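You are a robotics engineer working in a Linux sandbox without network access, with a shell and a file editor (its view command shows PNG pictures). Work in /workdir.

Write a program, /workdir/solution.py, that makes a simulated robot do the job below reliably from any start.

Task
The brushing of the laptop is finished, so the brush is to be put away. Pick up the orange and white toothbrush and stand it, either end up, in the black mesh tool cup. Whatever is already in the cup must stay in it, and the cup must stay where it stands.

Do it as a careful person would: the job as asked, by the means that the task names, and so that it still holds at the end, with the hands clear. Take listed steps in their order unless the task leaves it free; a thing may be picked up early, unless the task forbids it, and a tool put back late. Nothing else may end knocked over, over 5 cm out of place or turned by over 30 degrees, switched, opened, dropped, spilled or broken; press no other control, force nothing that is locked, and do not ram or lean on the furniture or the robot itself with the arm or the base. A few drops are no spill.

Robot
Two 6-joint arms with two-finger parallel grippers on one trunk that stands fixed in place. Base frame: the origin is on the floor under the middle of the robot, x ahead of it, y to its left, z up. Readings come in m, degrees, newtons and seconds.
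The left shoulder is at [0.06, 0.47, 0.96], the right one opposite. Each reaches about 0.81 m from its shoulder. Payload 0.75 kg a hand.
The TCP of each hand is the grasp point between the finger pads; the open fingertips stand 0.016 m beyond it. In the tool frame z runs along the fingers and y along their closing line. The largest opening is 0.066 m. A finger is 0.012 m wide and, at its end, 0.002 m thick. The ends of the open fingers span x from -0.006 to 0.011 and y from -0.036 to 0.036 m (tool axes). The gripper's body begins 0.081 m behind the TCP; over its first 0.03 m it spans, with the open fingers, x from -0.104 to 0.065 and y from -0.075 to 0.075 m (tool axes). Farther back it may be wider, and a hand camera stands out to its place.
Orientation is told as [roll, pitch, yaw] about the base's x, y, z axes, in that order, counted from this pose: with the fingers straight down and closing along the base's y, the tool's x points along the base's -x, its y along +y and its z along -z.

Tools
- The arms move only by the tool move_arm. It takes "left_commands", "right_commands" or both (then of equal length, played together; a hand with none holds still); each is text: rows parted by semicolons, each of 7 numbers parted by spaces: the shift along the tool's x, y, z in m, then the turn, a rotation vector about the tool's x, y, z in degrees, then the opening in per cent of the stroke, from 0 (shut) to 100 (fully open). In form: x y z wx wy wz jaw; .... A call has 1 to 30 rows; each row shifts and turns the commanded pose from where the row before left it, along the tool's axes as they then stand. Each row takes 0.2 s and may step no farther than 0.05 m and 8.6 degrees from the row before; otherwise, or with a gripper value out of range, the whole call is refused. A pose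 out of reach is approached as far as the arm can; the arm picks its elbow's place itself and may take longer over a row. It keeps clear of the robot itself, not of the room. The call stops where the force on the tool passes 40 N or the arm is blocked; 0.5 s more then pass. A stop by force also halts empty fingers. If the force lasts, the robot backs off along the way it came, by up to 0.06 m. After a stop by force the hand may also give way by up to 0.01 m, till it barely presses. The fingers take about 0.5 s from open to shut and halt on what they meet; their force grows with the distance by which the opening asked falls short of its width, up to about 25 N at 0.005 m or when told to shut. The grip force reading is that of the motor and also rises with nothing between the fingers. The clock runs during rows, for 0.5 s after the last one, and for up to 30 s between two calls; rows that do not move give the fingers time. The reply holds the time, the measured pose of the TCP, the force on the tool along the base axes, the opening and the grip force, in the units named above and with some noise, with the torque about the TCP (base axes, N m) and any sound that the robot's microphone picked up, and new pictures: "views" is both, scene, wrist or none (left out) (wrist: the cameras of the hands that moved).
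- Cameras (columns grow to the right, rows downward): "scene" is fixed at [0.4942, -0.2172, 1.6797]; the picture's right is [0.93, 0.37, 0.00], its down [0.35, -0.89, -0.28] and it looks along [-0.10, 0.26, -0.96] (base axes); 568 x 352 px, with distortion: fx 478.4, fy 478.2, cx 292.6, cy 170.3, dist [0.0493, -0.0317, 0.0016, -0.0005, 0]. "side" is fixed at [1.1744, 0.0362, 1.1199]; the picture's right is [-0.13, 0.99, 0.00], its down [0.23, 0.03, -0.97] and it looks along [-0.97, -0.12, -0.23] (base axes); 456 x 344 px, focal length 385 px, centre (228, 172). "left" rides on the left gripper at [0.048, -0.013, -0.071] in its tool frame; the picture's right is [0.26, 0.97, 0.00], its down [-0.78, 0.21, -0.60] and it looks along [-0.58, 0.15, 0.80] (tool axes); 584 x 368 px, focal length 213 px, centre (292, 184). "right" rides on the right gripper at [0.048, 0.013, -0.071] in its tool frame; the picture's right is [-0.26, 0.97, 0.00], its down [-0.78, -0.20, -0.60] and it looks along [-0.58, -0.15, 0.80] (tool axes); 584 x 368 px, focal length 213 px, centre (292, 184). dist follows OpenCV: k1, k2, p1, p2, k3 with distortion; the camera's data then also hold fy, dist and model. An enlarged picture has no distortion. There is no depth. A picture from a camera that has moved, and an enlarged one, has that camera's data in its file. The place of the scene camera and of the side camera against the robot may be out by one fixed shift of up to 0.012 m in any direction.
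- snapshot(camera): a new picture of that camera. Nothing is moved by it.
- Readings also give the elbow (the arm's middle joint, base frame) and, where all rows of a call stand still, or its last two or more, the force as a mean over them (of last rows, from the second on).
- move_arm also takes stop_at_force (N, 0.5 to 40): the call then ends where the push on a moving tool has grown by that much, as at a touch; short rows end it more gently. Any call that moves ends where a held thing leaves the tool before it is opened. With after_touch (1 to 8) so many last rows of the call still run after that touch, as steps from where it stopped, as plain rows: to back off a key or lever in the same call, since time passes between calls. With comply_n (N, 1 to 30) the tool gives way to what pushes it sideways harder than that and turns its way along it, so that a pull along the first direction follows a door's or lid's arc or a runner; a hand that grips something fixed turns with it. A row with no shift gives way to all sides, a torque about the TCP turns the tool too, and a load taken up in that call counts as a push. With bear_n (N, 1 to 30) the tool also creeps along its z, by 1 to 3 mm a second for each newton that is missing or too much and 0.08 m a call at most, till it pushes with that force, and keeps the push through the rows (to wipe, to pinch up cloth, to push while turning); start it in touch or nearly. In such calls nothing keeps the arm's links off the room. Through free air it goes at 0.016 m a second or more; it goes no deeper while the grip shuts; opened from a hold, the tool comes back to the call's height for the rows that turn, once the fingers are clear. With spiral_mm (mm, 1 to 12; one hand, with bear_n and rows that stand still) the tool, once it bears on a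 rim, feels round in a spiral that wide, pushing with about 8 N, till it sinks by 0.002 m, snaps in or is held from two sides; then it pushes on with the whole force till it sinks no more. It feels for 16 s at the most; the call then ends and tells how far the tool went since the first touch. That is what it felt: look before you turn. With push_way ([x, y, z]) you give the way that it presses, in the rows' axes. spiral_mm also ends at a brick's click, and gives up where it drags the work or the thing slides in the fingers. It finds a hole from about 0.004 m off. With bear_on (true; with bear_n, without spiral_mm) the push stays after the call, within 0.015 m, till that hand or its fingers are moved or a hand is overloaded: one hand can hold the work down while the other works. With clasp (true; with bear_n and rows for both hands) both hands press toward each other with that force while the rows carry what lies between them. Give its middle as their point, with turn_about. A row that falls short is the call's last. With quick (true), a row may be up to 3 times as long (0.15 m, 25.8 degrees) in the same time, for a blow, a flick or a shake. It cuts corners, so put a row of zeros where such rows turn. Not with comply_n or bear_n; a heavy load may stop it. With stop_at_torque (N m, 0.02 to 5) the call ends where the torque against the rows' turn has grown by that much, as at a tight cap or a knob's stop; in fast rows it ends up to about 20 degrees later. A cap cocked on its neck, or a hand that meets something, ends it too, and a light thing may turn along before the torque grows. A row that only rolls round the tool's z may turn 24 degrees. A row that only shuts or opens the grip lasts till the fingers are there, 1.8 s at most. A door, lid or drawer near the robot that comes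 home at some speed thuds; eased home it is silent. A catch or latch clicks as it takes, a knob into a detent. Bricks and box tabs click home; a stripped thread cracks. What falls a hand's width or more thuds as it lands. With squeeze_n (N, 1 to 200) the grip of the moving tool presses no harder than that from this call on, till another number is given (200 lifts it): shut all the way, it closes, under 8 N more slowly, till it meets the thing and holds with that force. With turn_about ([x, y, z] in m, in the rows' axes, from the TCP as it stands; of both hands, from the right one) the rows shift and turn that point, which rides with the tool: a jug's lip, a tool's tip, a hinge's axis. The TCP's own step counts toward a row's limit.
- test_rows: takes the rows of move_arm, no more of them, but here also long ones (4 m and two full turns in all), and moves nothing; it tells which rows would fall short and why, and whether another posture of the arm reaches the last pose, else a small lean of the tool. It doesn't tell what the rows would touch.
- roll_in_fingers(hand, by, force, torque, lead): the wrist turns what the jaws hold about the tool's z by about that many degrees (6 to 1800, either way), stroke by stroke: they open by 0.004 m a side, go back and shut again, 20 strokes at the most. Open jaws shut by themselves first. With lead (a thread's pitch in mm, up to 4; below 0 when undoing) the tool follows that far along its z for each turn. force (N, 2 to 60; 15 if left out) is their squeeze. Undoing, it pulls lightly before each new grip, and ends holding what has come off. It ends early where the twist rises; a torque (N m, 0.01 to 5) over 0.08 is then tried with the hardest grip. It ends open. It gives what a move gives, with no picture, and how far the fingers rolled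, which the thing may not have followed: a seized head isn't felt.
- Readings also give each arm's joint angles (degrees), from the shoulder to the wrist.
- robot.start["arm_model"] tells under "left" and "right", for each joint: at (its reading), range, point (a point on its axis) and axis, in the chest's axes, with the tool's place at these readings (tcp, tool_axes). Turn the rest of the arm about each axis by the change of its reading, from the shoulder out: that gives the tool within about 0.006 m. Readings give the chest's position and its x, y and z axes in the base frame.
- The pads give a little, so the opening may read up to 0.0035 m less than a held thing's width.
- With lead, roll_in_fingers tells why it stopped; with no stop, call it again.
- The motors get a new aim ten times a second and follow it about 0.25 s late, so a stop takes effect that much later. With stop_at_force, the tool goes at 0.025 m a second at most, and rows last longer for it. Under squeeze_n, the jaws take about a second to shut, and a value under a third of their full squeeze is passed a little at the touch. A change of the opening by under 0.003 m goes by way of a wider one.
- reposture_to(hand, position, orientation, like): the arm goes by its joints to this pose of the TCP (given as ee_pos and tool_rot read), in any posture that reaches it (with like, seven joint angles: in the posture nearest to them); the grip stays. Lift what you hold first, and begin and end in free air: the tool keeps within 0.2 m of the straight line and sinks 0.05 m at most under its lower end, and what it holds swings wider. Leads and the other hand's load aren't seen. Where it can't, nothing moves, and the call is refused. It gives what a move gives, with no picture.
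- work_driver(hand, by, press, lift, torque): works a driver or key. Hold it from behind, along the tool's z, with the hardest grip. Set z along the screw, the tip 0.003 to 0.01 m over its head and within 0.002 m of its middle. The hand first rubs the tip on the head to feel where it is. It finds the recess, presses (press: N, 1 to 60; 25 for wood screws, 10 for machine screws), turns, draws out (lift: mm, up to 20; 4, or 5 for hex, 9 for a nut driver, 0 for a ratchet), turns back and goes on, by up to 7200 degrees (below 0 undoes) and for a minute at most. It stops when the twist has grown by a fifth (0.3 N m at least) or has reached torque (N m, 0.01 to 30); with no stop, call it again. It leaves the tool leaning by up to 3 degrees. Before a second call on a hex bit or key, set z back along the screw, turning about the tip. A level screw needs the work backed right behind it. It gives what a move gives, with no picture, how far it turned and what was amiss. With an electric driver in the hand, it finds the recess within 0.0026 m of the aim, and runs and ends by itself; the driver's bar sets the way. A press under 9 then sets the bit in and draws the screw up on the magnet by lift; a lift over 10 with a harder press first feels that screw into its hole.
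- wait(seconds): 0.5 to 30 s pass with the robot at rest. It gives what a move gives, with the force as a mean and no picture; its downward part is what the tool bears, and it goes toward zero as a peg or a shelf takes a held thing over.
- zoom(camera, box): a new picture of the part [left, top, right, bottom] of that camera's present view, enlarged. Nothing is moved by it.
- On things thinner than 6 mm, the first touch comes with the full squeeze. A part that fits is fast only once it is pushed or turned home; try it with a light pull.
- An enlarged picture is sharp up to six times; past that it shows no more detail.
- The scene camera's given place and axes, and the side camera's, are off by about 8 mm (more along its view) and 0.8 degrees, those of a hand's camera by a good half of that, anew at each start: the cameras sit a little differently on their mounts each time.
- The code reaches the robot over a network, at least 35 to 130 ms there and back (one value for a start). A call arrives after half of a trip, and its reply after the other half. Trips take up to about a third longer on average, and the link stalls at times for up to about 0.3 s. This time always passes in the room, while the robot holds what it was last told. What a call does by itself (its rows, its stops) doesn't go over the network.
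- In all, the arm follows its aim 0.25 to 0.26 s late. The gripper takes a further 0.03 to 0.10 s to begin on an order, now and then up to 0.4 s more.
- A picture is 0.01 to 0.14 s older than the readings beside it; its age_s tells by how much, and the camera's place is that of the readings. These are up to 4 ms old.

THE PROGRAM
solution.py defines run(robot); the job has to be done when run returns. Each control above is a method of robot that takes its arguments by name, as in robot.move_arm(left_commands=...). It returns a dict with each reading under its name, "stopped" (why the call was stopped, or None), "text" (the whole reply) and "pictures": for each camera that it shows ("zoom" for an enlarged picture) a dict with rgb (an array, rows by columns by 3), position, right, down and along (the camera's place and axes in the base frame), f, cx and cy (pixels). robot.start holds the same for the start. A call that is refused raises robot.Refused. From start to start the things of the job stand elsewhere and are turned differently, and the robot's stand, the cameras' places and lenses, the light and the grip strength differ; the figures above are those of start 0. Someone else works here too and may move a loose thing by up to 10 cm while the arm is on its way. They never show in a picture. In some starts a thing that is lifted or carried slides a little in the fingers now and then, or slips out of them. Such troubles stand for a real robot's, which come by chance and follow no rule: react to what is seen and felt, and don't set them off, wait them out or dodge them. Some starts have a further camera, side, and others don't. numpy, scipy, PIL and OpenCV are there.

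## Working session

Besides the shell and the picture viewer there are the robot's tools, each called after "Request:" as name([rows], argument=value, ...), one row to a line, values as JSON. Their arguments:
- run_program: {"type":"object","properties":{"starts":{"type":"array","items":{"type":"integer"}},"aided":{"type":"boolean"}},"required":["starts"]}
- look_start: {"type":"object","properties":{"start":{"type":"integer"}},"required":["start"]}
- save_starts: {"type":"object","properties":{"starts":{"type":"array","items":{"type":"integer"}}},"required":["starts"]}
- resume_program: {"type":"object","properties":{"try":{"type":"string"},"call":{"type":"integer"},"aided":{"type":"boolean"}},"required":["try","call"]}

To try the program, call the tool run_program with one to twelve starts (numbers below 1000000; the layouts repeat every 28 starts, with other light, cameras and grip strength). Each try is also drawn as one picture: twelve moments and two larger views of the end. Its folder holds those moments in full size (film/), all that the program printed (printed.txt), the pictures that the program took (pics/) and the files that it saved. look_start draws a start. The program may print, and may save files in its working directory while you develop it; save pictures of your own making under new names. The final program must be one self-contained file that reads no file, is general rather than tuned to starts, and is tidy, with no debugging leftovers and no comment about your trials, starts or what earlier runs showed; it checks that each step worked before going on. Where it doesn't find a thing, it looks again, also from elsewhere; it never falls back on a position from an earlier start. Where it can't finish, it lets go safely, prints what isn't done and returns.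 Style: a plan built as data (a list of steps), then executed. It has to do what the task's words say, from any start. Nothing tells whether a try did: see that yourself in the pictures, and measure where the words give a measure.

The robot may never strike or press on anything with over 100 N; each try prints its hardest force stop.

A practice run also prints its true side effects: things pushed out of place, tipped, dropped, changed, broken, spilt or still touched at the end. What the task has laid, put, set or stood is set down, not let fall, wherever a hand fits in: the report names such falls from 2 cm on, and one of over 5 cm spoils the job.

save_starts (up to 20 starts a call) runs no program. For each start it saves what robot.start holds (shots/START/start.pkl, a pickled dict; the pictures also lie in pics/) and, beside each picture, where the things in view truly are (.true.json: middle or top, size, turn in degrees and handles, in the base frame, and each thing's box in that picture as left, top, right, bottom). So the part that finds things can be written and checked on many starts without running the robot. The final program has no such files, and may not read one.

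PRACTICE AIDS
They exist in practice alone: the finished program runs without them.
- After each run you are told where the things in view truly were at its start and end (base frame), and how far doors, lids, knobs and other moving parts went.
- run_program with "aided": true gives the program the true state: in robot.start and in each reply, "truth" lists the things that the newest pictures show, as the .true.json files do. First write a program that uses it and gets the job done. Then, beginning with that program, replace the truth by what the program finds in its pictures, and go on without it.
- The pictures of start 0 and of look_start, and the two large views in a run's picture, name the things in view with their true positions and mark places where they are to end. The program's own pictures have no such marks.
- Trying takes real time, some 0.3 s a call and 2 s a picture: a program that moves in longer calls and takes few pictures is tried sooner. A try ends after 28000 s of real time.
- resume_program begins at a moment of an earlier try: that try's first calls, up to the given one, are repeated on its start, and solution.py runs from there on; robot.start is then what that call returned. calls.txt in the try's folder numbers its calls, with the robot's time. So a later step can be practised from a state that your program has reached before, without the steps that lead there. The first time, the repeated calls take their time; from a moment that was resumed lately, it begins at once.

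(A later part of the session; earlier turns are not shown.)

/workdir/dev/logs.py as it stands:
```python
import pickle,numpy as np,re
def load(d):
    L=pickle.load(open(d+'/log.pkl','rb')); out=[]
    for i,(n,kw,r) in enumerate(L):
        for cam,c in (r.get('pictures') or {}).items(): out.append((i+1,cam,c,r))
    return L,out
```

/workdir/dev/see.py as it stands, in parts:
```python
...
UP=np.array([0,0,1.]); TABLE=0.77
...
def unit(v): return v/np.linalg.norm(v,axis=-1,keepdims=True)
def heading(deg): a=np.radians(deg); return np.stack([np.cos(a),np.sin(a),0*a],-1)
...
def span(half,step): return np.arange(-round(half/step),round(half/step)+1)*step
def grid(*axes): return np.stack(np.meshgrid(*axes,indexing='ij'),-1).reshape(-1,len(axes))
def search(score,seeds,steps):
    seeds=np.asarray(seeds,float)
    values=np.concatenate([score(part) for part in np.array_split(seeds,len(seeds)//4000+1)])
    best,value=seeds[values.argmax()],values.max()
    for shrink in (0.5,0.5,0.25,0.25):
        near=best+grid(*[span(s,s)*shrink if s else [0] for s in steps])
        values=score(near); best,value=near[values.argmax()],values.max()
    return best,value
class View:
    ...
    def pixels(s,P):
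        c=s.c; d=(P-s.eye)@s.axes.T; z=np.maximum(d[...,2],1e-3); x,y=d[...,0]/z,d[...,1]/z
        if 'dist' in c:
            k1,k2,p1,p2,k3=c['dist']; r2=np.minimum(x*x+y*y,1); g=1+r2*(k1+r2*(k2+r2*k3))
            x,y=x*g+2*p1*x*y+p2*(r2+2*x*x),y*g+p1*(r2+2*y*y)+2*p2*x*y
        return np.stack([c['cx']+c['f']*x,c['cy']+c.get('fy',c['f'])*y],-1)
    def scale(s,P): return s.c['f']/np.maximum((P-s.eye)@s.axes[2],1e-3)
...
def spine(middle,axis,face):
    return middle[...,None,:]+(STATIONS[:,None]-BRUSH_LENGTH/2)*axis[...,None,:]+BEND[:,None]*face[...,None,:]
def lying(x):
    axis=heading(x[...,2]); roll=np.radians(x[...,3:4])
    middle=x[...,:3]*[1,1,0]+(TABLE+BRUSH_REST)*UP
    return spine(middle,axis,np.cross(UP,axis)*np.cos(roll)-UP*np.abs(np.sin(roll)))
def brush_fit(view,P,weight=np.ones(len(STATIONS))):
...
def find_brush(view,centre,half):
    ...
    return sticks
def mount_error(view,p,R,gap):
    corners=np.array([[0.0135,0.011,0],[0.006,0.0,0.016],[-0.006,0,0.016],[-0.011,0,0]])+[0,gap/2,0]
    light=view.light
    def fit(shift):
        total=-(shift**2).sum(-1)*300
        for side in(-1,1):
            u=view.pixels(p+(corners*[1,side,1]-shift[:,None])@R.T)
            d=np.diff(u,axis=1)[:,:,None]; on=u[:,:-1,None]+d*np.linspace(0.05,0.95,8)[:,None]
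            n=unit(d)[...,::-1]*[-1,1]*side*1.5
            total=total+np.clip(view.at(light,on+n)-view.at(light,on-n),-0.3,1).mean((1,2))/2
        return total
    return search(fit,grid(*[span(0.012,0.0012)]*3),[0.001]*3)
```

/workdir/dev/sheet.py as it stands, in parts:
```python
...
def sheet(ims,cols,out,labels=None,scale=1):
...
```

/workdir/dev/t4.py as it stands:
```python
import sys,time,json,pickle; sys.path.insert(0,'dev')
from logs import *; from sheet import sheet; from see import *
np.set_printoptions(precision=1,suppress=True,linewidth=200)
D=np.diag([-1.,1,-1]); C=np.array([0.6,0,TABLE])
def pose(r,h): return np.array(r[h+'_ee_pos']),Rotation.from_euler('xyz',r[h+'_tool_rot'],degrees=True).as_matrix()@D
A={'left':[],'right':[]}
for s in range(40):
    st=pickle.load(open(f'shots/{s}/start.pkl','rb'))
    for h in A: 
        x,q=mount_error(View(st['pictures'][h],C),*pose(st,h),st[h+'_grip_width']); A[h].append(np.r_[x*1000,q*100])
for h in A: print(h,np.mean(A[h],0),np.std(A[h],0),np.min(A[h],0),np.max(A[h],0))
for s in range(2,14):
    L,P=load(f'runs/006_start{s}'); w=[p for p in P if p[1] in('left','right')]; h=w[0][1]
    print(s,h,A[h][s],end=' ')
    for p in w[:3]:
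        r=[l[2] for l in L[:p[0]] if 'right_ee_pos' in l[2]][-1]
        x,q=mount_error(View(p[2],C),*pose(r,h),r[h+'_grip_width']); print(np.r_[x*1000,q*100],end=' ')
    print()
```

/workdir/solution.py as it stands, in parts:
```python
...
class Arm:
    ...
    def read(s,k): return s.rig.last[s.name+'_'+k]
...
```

View /tmp/a.png

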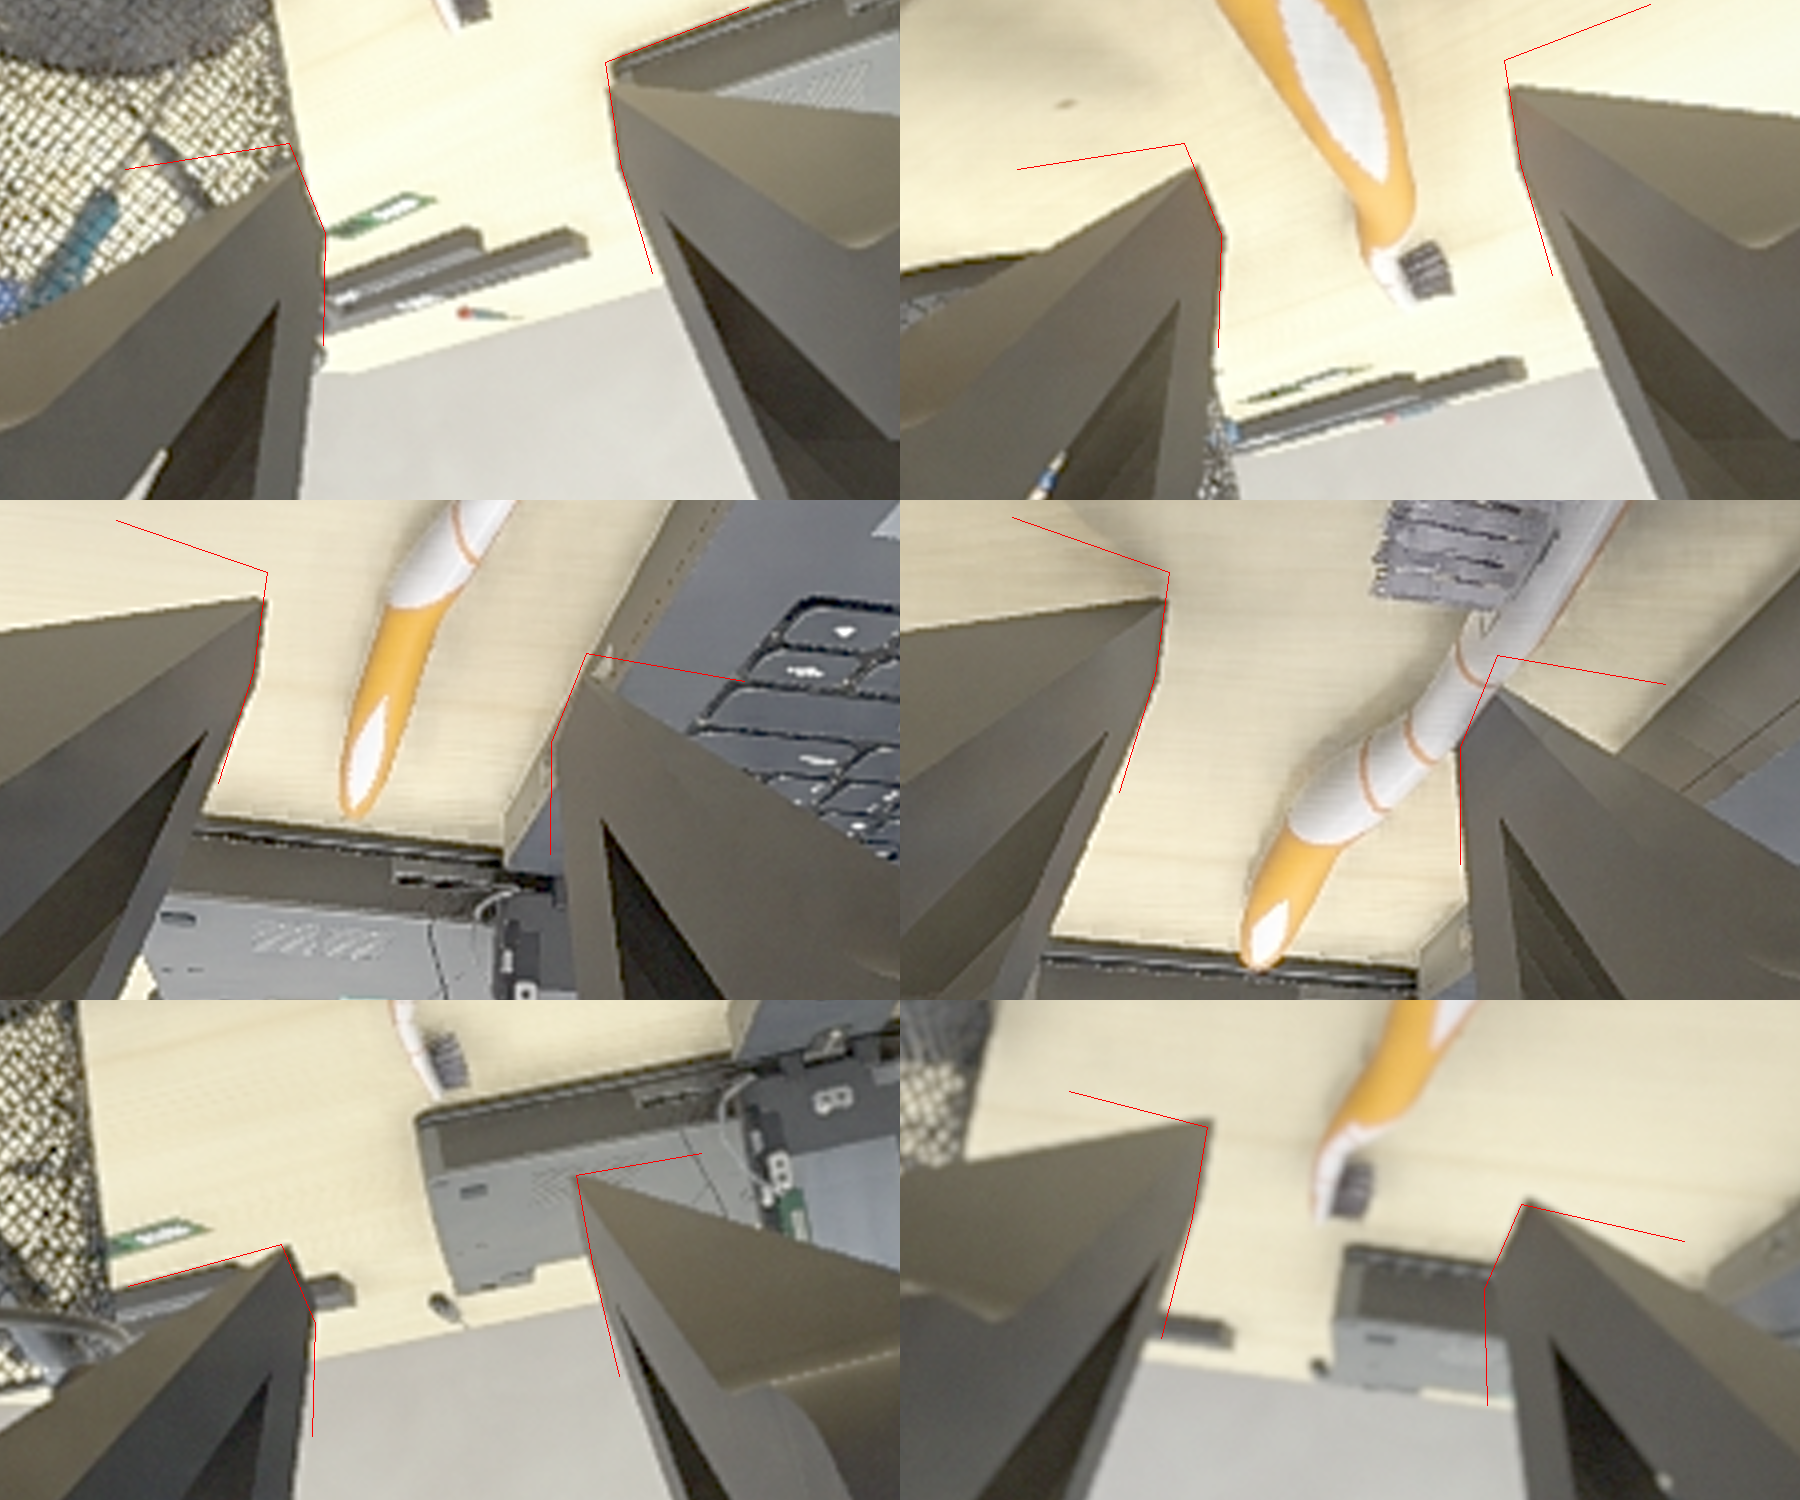

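```bash
cd /workdir; python3 - <<'E'
import re
s=open('dev/see.py').read()
s=s.replace("def mount_error(view,p,R,gap):\n    corners=np.array([[0.0135,0.011,0],[0.006,0.0,0.016],[-0.006,0,0.016],[-0.011,0,0]])+[0,gap/2,0]","FINGER=np.array([[0.008,0.014,0],[0.0048,0.0,0.016],[-0.0048,0,0.016],[-0.011,0,0]])\ndef mount_error(view,p,R,gap,seed=None):\n    corners=FINGER+[0,gap/2,0]")
s=s.replace("return search(fit,grid(*[span(0.012,0.0012)]*3),[0.001]*3)","return search(fit,grid(*[span(0.012,0.0012)]*3) if seed is None else seed+grid(*[span(0.002,0.001)]*3),[0.001]*3)")
open('dev/see.py','w').write(s)
E
cat > dev/t6.py <<'E'
import sys,time,json,pickle; sys.path.insert(0,'dev')
from logs import *; from sheet import sheet; from see import *
import see
np.set_printoptions(precision=1,suppress=True,linewidth=200)
D=np.diag([-1.,1,-1]); C=np.array([0.6,0,TABLE])
def pose(r,h): return np.array(r[h+'_ee_pos']),Rotation.from_euler('xyz',r[h+'_tool_rot'],degrees=True).as_matrix()@D
V=[]
for s in range(8):
    st=pickle.load(open(f'shots/{s}/start.pkl','rb'))
    for h in('left','right'): V.append((View(st['pictures'][h],C),*pose(st,h),st[h+'_grip_width']))
seeds=[mount_error(*v)[0] for v in V]
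def tot(): 
    r=[mount_error(*v,seed=s) for v,s in zip(V,seeds)]; return np.mean([q for x,q in r]),[x for x,q in r]
best,seeds=tot()
for d in(0.001,0.001,0.0005,0.0003):
  for idx in([(0,0,1)],[(0,1,1)],[(1,0,1),(2,0,-1)],[(3,0,1)],[(3,1,1)],[(1,1,1)]):
    for sg in(1,-1):
        while True:
            old=see.FINGER.copy()
            for i,j,k in idx: see.FINGER[i,j]+=sg*k*d
            q,sd=tot()
            if q>best+1e-4: best,seeds=q,sd
            else: see.FINGER[:]=old; break
  print(best,(see.FINGER*1000).ravel(),np.mean(seeds,0)*1000,np.std(seeds,0)*1000)
E
python3 dev/t6.py
```

```text
0.7463801985509992 [ 6.  12.   0.   3.8  0.  16.  -3.8  0.  16.  -9.   0.   0. ] [-3.9  1.1 -1.3] [3.3 2.  4.9]
0.7582005731300376 [ 6.  12.   0.   4.8  0.  16.  -4.8  0.  16.  -8.   0.   0. ] [-3.6  1.1 -1.1] [3.3 2.  4.9]
0.7775284646924139 [ 7.  11.5  0.   4.8  0.  16.  -4.8  0.  16.  -8.   0.   0. ] [-3.2  1.1 -1. ] [3.3 1.9 4.8]
0.7779504423918873 [ 7.  11.5  0.   4.8  0.  16.  -4.8  0.  16.  -7.7  0.   0. ] [-3.2  1.1 -1.1] [3.3 1.9 4.9]
```

```bash
cd /workdir; sed -i 's/^FINGER=.*/FINGER=np.array([[0.0098,0.0115,0],[0.0073,0.0,0.016],[-0.0023,0,0.016],[-0.0052,0,0]])/' dev/see.py; python3 dev/t4.py
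```

```text
left [-2.3  0.9  0.8 72.8] [ 4.3  2.6  4.5 10. ] [-12.   -4.8  -9.8  26.9] [ 7.2  7.6  8.9 88.1]
right [-1.1  0.   1.3 78.2] [3.5 2.5 4.5 8.7] [-10.3  -4.8  -7.   63.5] [ 6.9  7.5 11.  98.3]
2 left [-0.7 -3.8 -9.2 58.3] [-0.9 -4.1 -8.5 42.2] [-1.9 -3.8 -7.5 60.4] [-1.7 -4.3 -8.6 74.4] 
3 right [-7.2  2.4  8.7 90.7] [-4.3  4.8  5.  54.6] [-3.1  6.2  0.9 39.2] [-5.7  3.1  7.9 53.8] 
4 left [-3.3  4.8 -2.2 74.9] [-4.1  4.5  1.7 40. ] [-2.4  5.3 -2.4 63.9] [-3.6  5.  -0.5 82.5] 
5 right [ 3.1  1.4 -2.4 98.3] [ 3.8  0.7 -2.6 60.6] [ 3.6  0.9 -1.4 67.7] [ 3.9  1.2 -0.8 82.5] 
6 right [-4.3 -3.1  5.2 69.9] [-7.5 -4.8 11.3 49. ] [-3.6 -2.4  2.4 47.9] [-5.  -3.1  6.5 59. ] 
7 left [-2.4  0.2 -0.9 77.7] [-2.6  0.2 -0.2 70.2] [-2.6  0.5 -0.7 75.9] [-3.6  0.5  2.9 78. ] 
8 left [ 0.9 -1.7  0.  74. ] [ 1.9 -2.1  0.8 47.2] [ 5.  -1.2 -6.9 33.6] [ 1.2 -1.9  0.5 68.3] 
9 right [ 6.9  3.6 -5.5 92.6] [ 7.5  3.3 -4.8 57. ] [ 6.9  3.1 -4.  66.9] [ 7.5  3.3 -3.6 79.2] 
10 left [-6.5  2.4  1.7 66.5] [ 2.6  4.8 -3.8 29.3] [-4.1  3.6 -3.3 46.6] [-6.2  2.6  2.2 68.8] 
11 right [-4.1 -2.1 -3.8 77.1] [-3.1 -2.4 -2.4 61.2] [-2.6 -2.4 -4.3 71.5] [-3.3 -2.4 -2.2 92. ] 
12 right [ 0.7  1.4 -3.3 77.5] [-0.5  1.2 -0.4 57. ] [ 1.2  1.7 -4.1 77.9] [ 1.2  1.9 -2.9 75.4] 
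13 right [-2.9 -0.5  3.6 82.9] [-3.9 -0.9  6.  48.5] [-1.9 -0.5  2.7 72.7] [-2.9 -0.5  4.9 87. ] 
```

```bash
cd /workdir; cat >> dev/see.py <<'E'
def refind_brush(view,brush,pivot,reach):
    axis=heading(brush[2]); across=np.cross(UP,axis)
    def place(x):
        xy=brush[:2]+(x[:,:1]*axis+x[:,1:2]*across)[:,:2]
        return np.c_[xy,brush[2]+x[:,2],np.full(len(x),brush[3])]
    def seen(x):
        tilt=Rotation.from_rotvec(x[:,3:]*across,degrees=True).as_matrix()
        return pivot+(lying(place(x))-pivot)@tilt
    near=np.linalg.norm(lying(brush)-view.eye,axis=-1); weight=near.min()/near
    def fit(x): return brush_fit(view,seen(x),weight)-0.0004*x[:,3]**2
    x,q=search(fit,grid(span(reach,0.006),span(reach,0.003),span(9,3),span(4,4)),[0.005,0.002,2,3])
    return place(x[None])[0],q,x,seen(x[None])[0]
E
cat > dev/t7.py <<'E'
import sys,time,json,pickle; sys.path.insert(0,'dev')
from logs import *; from sheet import sheet; from see import *
np.set_printoptions(precision=1,suppress=True,linewidth=200)
D=np.diag([-1.,1,-1]); C=np.array([0.6,0,TABLE]); ims=[]
def pose(r,h): return np.array(r[h+'_ee_pos']),Rotation.from_euler('xyz',r[h+'_tool_rot'],degrees=True).as_matrix()@D
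def draw(im,v,P,col,r=1):
    for u in v.pixels(P).reshape(-1,2): cv2.circle(im,(int(round(u[0])),int(round(u[1]))),r,col,-1)
for s in range(2,14):
    st=pickle.load(open(f'shots/{s}/start.pkl','rb'))
    L,P=load(f'runs/006_start{s}'); w=[p for p in P if p[1] in('left','right')]; h=w[0][1]; z=[p for p in P if p[1]=='zoom']
    sh,_=mount_error(View(st['pictures'][h],C),*pose(st,h),st[h+'_grip_width'])
    b,_=find_brush(View(z[0][2],C),C,0.3); B={t['name']:t for t in P[0][3]['truth']}['orange toothbrush']
    print(s,h,end=' ')
    for p_ in w[:2]:
        r=[l[2] for l in L[:p_[0]] if 'right_ee_pos' in l[2]][-1]; p,R=pose(r,h)
        v=View(p_[2],b,R@sh); t0=time.time(); b2,q,x,S=refind_brush(v,b,p,0.036)
        print('q %.2f'%q,np.r_[(b2[:2]-B['centre'][:2])*1000,(b2[2]-B['yaw']+180)%360-180,x[3]],'%.1fs'%(time.time()-t0),end='   ')
        im=p_[2]['rgb'].copy(); draw(im,v,S,(0,0,255)); ims.append(im[:220,100:500])
    print()
sheet(ims,4,'/tmp/a.png')
E
python3 dev/t7.py
```

```text
2 left q 0.47 [36.1  9.4  3.8 -4.8] 0.1s   q 0.76 [10.6 16.5  1.8 -2.2] 0.1s   
3 right q 0.52 [ 13.7 -14.3  -2.8   5.5] 0.1s   q 0.68 [ 17.2 -16.8  -4.8   4.8] 0.1s   
4 left q 0.56 [3.6 1.8 0.8 3.2] 0.1s   q 0.72 [9.7 3.3 1.8 4. ] 0.0s   
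5 right q 0.64 [25.1  6.7  3.3  4.8] 0.1s   q 0.72 [8.  5.4 3.8 3.2] 0.1s   
6 right q 0.45 [22.6  8.3 -3.4 -4.8] 0.1s   q 0.69 [25.5  3.6 -4.9 -3.2] 0.1s   
7 left q 0.53 [26.9  2.6  4.6 -2.5] 0.1s   q 0.77 [16.5  5.3  4.1  0. ] 0.1s   
8 left q 0.26 [29.1 21.4 -0.4 -4.8] 0.1s   q 0.72 [ 3.6 19.8  4.6 -6.2] 0.1s   
9 right q 0.67 [16.1 -8.  -2.1 -2.2] 0.1s   q 0.72 [ 5.4 -7.1 -1.6 -0.8] 0.0s   
10 left q 0.35 [31.4 -3.9 -1.7  0. ] 0.1s   q 0.74 [19.2 -8.9 -3.2 -1.8] 0.1s   
11 right q 0.48 [24.2 -7.7 -1.2 -3. ] 0.1s   q 0.70 [12.3 -1.7 -1.2 -2.2] 0.1s   
12 right q 0.60 [21.1 15.7  2.7  3.2] 0.1s   q 0.70 [15.6 16.9  2.2  6.2] 0.1s   
13 right q 0.45 [29.6  6.2 -2.6 -5.5] 0.1s   q 0.69 [17.6  2.7 -3.1 -4. ] 0.0s   
```

View /tmp/a.png

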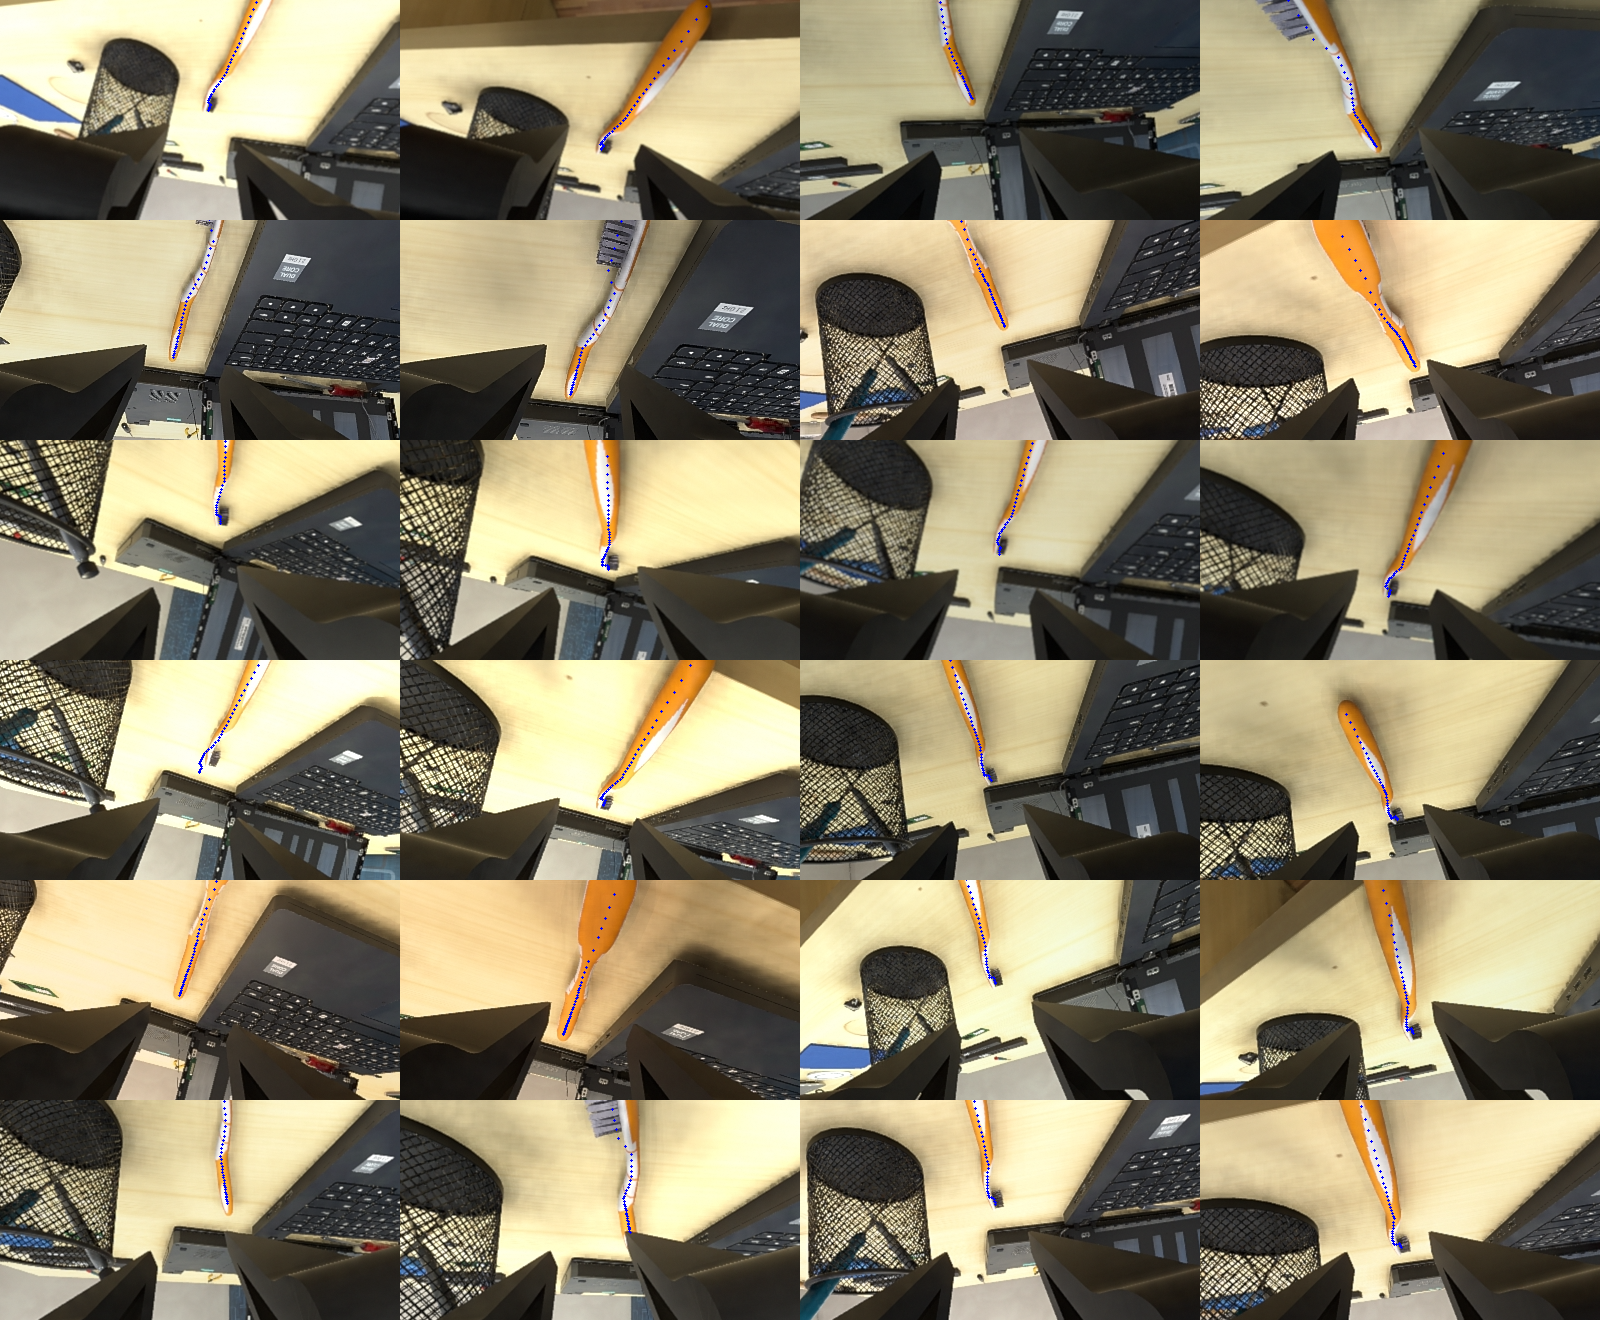

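```bash
cd /workdir; cat >> dev/see.py <<'E'
def find_held(view,pinch,tip,head_down):
    def ends(x): return pinch+np.c_[x[:,2:4],0*x[:,0]],tip+np.c_[x[:,:2],0*x[:,0]]
    def shape(x):
        top,low=ends(x); down=unit(low-top); face=heading(x[:,4]); face=unit(face-down*(face*down).sum(-1,keepdims=True))
        P=spine(low,down if head_down else -down,face)
        return P+(low-0.005*down-P[:,-1 if head_down else 0])[:,None]
    def fit(x): return brush_fit(view,shape(x))-300*(x[:,2:4]**2).sum(-1)
    x,q=search(fit,grid(span(0.04,0.004),span(0.04,0.004),span(0.008,0.008),span(0.008,0.008),[0,90,180,270]),[0.003,0.003,0.005,0.005,60])
    return x,q,shape(x[None])[0]
E
cat > dev/t8.py <<'E'
import sys,time,json,pickle; sys.path.insert(0,'dev')
from logs import *; from sheet import sheet; from see import *
np.set_printoptions(precision=1,suppress=True,linewidth=200)
D=np.diag([-1.,1,-1]); C=np.array([0.6,0,TABLE]); ims=[]
def pose(r,h): return np.array(r[h+'_ee_pos']),Rotation.from_euler('xyz',r[h+'_tool_rot'],degrees=True).as_matrix()@D
def draw(im,v,P,col,r=2):
    for u in v.pixels(P).reshape(-1,2): cv2.circle(im,(int(round(u[0])),int(round(u[1]))),r,col,-1)
for s in (3,4,5,6,7,9,10,13):
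    st=pickle.load(open(f'shots/{s}/start.pkl','rb'))
    L,P=load(f'runs/006_start{s}'); w=[p for p in P if p[1] in('left','right')]; h=w[0][1]; z=[p for p in P if p[1]=='zoom']
    sh,_=mount_error(View(st['pictures'][h],C),*pose(st,h),st[h+'_grip_width'])
    b,_=find_brush(View(z[0][2],C),C,0.3)
    rd=lambda p_:pose([l[2] for l in L[:p_[0]] if 'right_ee_pos' in l[2]][-1],h)
    p,R=rd(w[1]); b2,q,x,S=refind_brush(View(w[1][2],b,R@sh),b,p,0.036)
    hd=np.cos(np.radians(b[2]))>0; j=8 if hd else -9
    off=lying(b)[j]-lying(b2)[j]; off[0]*=0.3
    p,R=rd(w[3]); u=R.T@heading(b2[2])*(1 if hd else -1)
    for p_ in z[2:4]:
        p,R=rd(p_); pinch=p+R@[0.004,0,0.009]+off; tip=pinch+0.145*R@u
        v=View(p_[2],pinch); t0=time.time(); x,q,S=find_held(v,pinch,tip,hd)
        B={t['name']:t for t in p_[3]['truth']}.get('orange toothbrush')
        print(s,h,'q %.2f'%q,x[:4]*1000,x[4],'%.1fs'%(time.time()-t0),B and B['foot_top_z'],'%.3f'%tip[2])
        im=p_[2]['rgb'].copy(); draw(im,v,S,(0,0,255)); draw(im,v,np.array([pinch,tip]),(0,255,0),3); ims.append(cv2.resize(im,(420,324)))
sheet(ims,4,'/tmp/a.png')
E
python3 dev/t8.py
```

```text
3 right q 0.78 [28.8 -4.   1.7 -1.2] 180.0 0.1s [0.889, 1.074] 0.893
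3 right q 0.76 [26.5 -4.8 -2.5 -1.2] 180.0 0.1s [0.836, 1.022] 0.841
4 left q 0.80 [2.5 8.  8.  0. ] 180.0 0.1s [0.883, 1.073] 0.891
4 left q 0.83 [ 7.7  9.5 -5.  -1.2] 180.0 0.1s [0.826, 1.016] 0.834
5 right q 0.10 [36.  4.  0.  0.] 105.0 0.1s [0.891, 1.081] 0.894
5 right q 0.54 [-40.8  35.    9.3 -10.5] 135.0 0.1s [0.869, 1.059] 0.872
6 right q 0.54 [20.2 -0.8 13.   9.2] -15.0 0.1s [0.888, 1.077] 0.908
6 right q 0.59 [  8.2 -11.2  13.    8. ] 0.0 0.1s [0.868, 1.057] 0.888
7 left q 0.76 [-39.    1.8   9.3  -5.5] -45.0 0.1s [0.891, 1.078] 0.891
7 left q 0.74 [-29.5   2.5   9.3  -6.8] -15.0 0.1s [0.843, 1.03] 0.843
9 right q 0.75 [-38.3  39.8  10.5 -11.8] 285.0 0.1s [0.888, 1.077] 0.907
9 right q 0.65 [-32.8  31.8   8.  -13. ] 300.0 0.1s [0.836, 1.025] 0.856
10 left q 0.69 [ -5.  -13.    8.   -3.8] 210.0 0.1s [0.895, 1.085] 0.893
10 left q 0.66 [ -1.5 -10.5  13.   -3.8] 225.0 0.1s [0.846, 1.035] 0.843
13 right q 0.69 [-20.   -8.   -8.    1.2] 180.0 0.1s [0.891, 1.08] 0.891
13 right q 0.73 [ 5.   4.  -6.8  5.5] 270.0 0.1s [0.846, 1.034] 0.845
```

View /tmp/a.png

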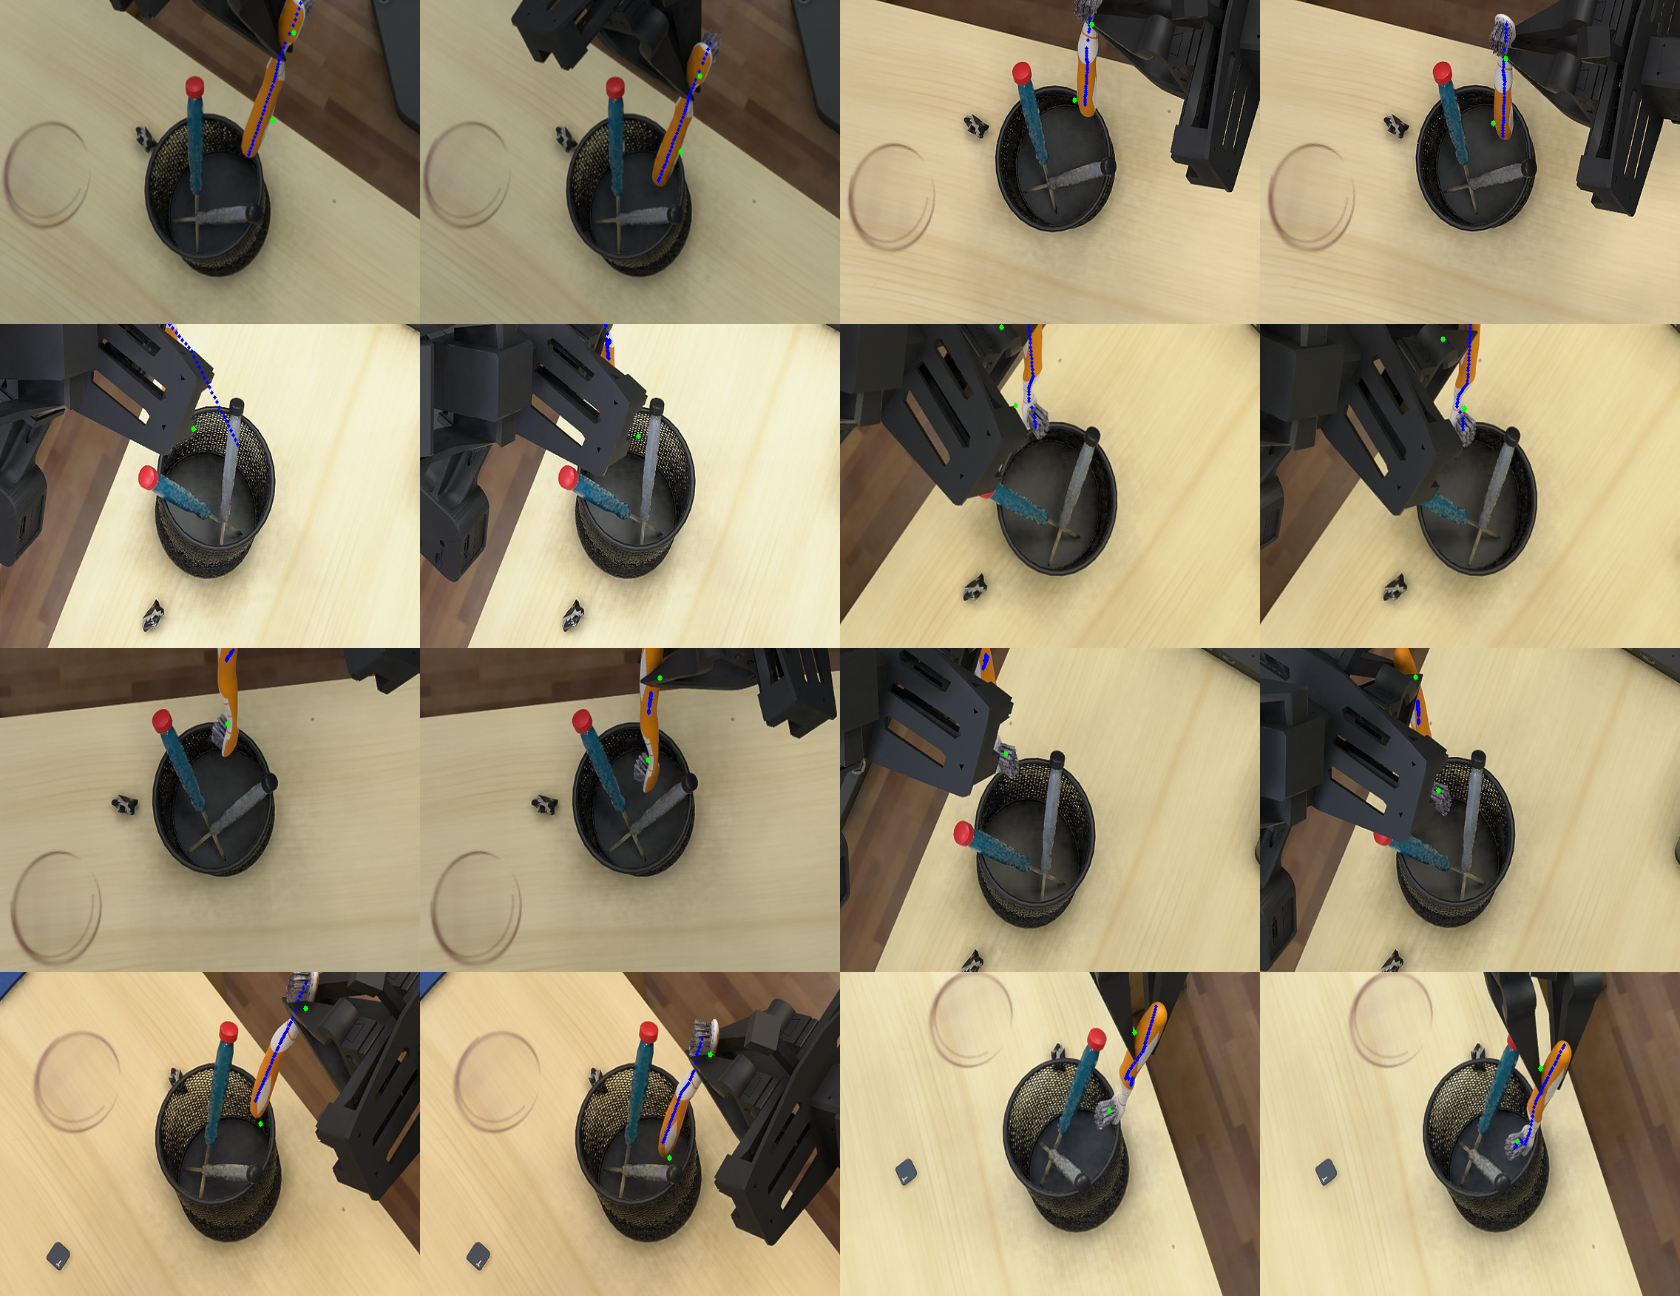

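```bash
cd /workdir; python3 - <<'E'
s=open('dev/see.py').read()
a=s.index("    def fit(x): return brush_fit(view,shape(x))"); b=s.index("    return x,q,shape(x[None])[0]")
s=s[:a]+'''    def fit(x):
        P=shape(x); u=view.pixels(P[:,[0,-1]]); length=np.linalg.norm(u[:,1]-u[:,0],axis=-1)/view.scale(tip)
        return (brush_fit(view,P)-0.25)*length*10-300*(x[:,2:4]**2).sum(-1)
    x,q=search(fit,grid(span(0.036,0.004),span(0.036,0.004),span(0.015,0.005),span(0.015,0.005),[0,90,180,270]),[0.003,0.003,0.004,0.004,60])
    q=brush_fit(view,shape(x[None]))[0]
'''+s[b:]
open('dev/see.py','w').write(s)
E
python3 dev/t8.py
```

```text
3 right q 0.77 [29.5 -4.8 -1.  -2. ] 180.0 0.5s [0.889, 1.074] 0.893
3 right q 0.76 [28.  -5.5 -1.   0. ] 30.0 0.5s [0.836, 1.022] 0.841
4 left q 0.77 [ 7.2  9.5 -4.  -2. ] 180.0 0.5s [0.883, 1.073] 0.891
4 left q 0.83 [ 8.8  9.5 -6.  -2. ] 180.0 0.5s [0.826, 1.016] 0.834
5 right q 0.11 [-35.8  40.5   5.   -5. ] 120.0 0.5s [0.891, 1.081] 0.894
5 right q 0.51 [-36.   34.5   8.  -10. ] 135.0 0.5s [0.869, 1.059] 0.872
6 right q 0.56 [24. -4. 10. 11.] 0.0 0.5s [0.888, 1.077] 0.908
6 right q 0.65 [  8.8 -12.   12.    9. ] 0.0 0.5s [0.868, 1.057] 0.888
7 left q 0.54 [19.8 -5.5  0.  -3. ] 285.0 0.5s [0.891, 1.078] 0.891
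7 left q 0.63 [21.5 -5.5 -4.  -3. ] 300.0 0.5s [0.843, 1.03] 0.843
9 right q 0.41 [-33.8  33.    4.   -2. ] 285.0 0.5s [0.888, 1.077] 0.907
9 right q 0.51 [-23.   28.8  -4.   -1. ] 105.0 0.5s [0.836, 1.025] 0.856
10 left q 0.66 [ 2.5 -6.5  5.  -5. ] 210.0 0.5s [0.895, 1.085] 0.893
10 left q 0.58 [16.   0.8  6.  -5. ] 210.0 0.5s [0.846, 1.035] 0.843
13 right q 0.77 [ 7.2  4.8 -8.   3. ] 0.0 0.5s [0.891, 1.08] 0.891
13 right q 0.78 [ 7.2  6.2 -9.   3. ] 0.0 0.5s [0.846, 1.034] 0.845
```

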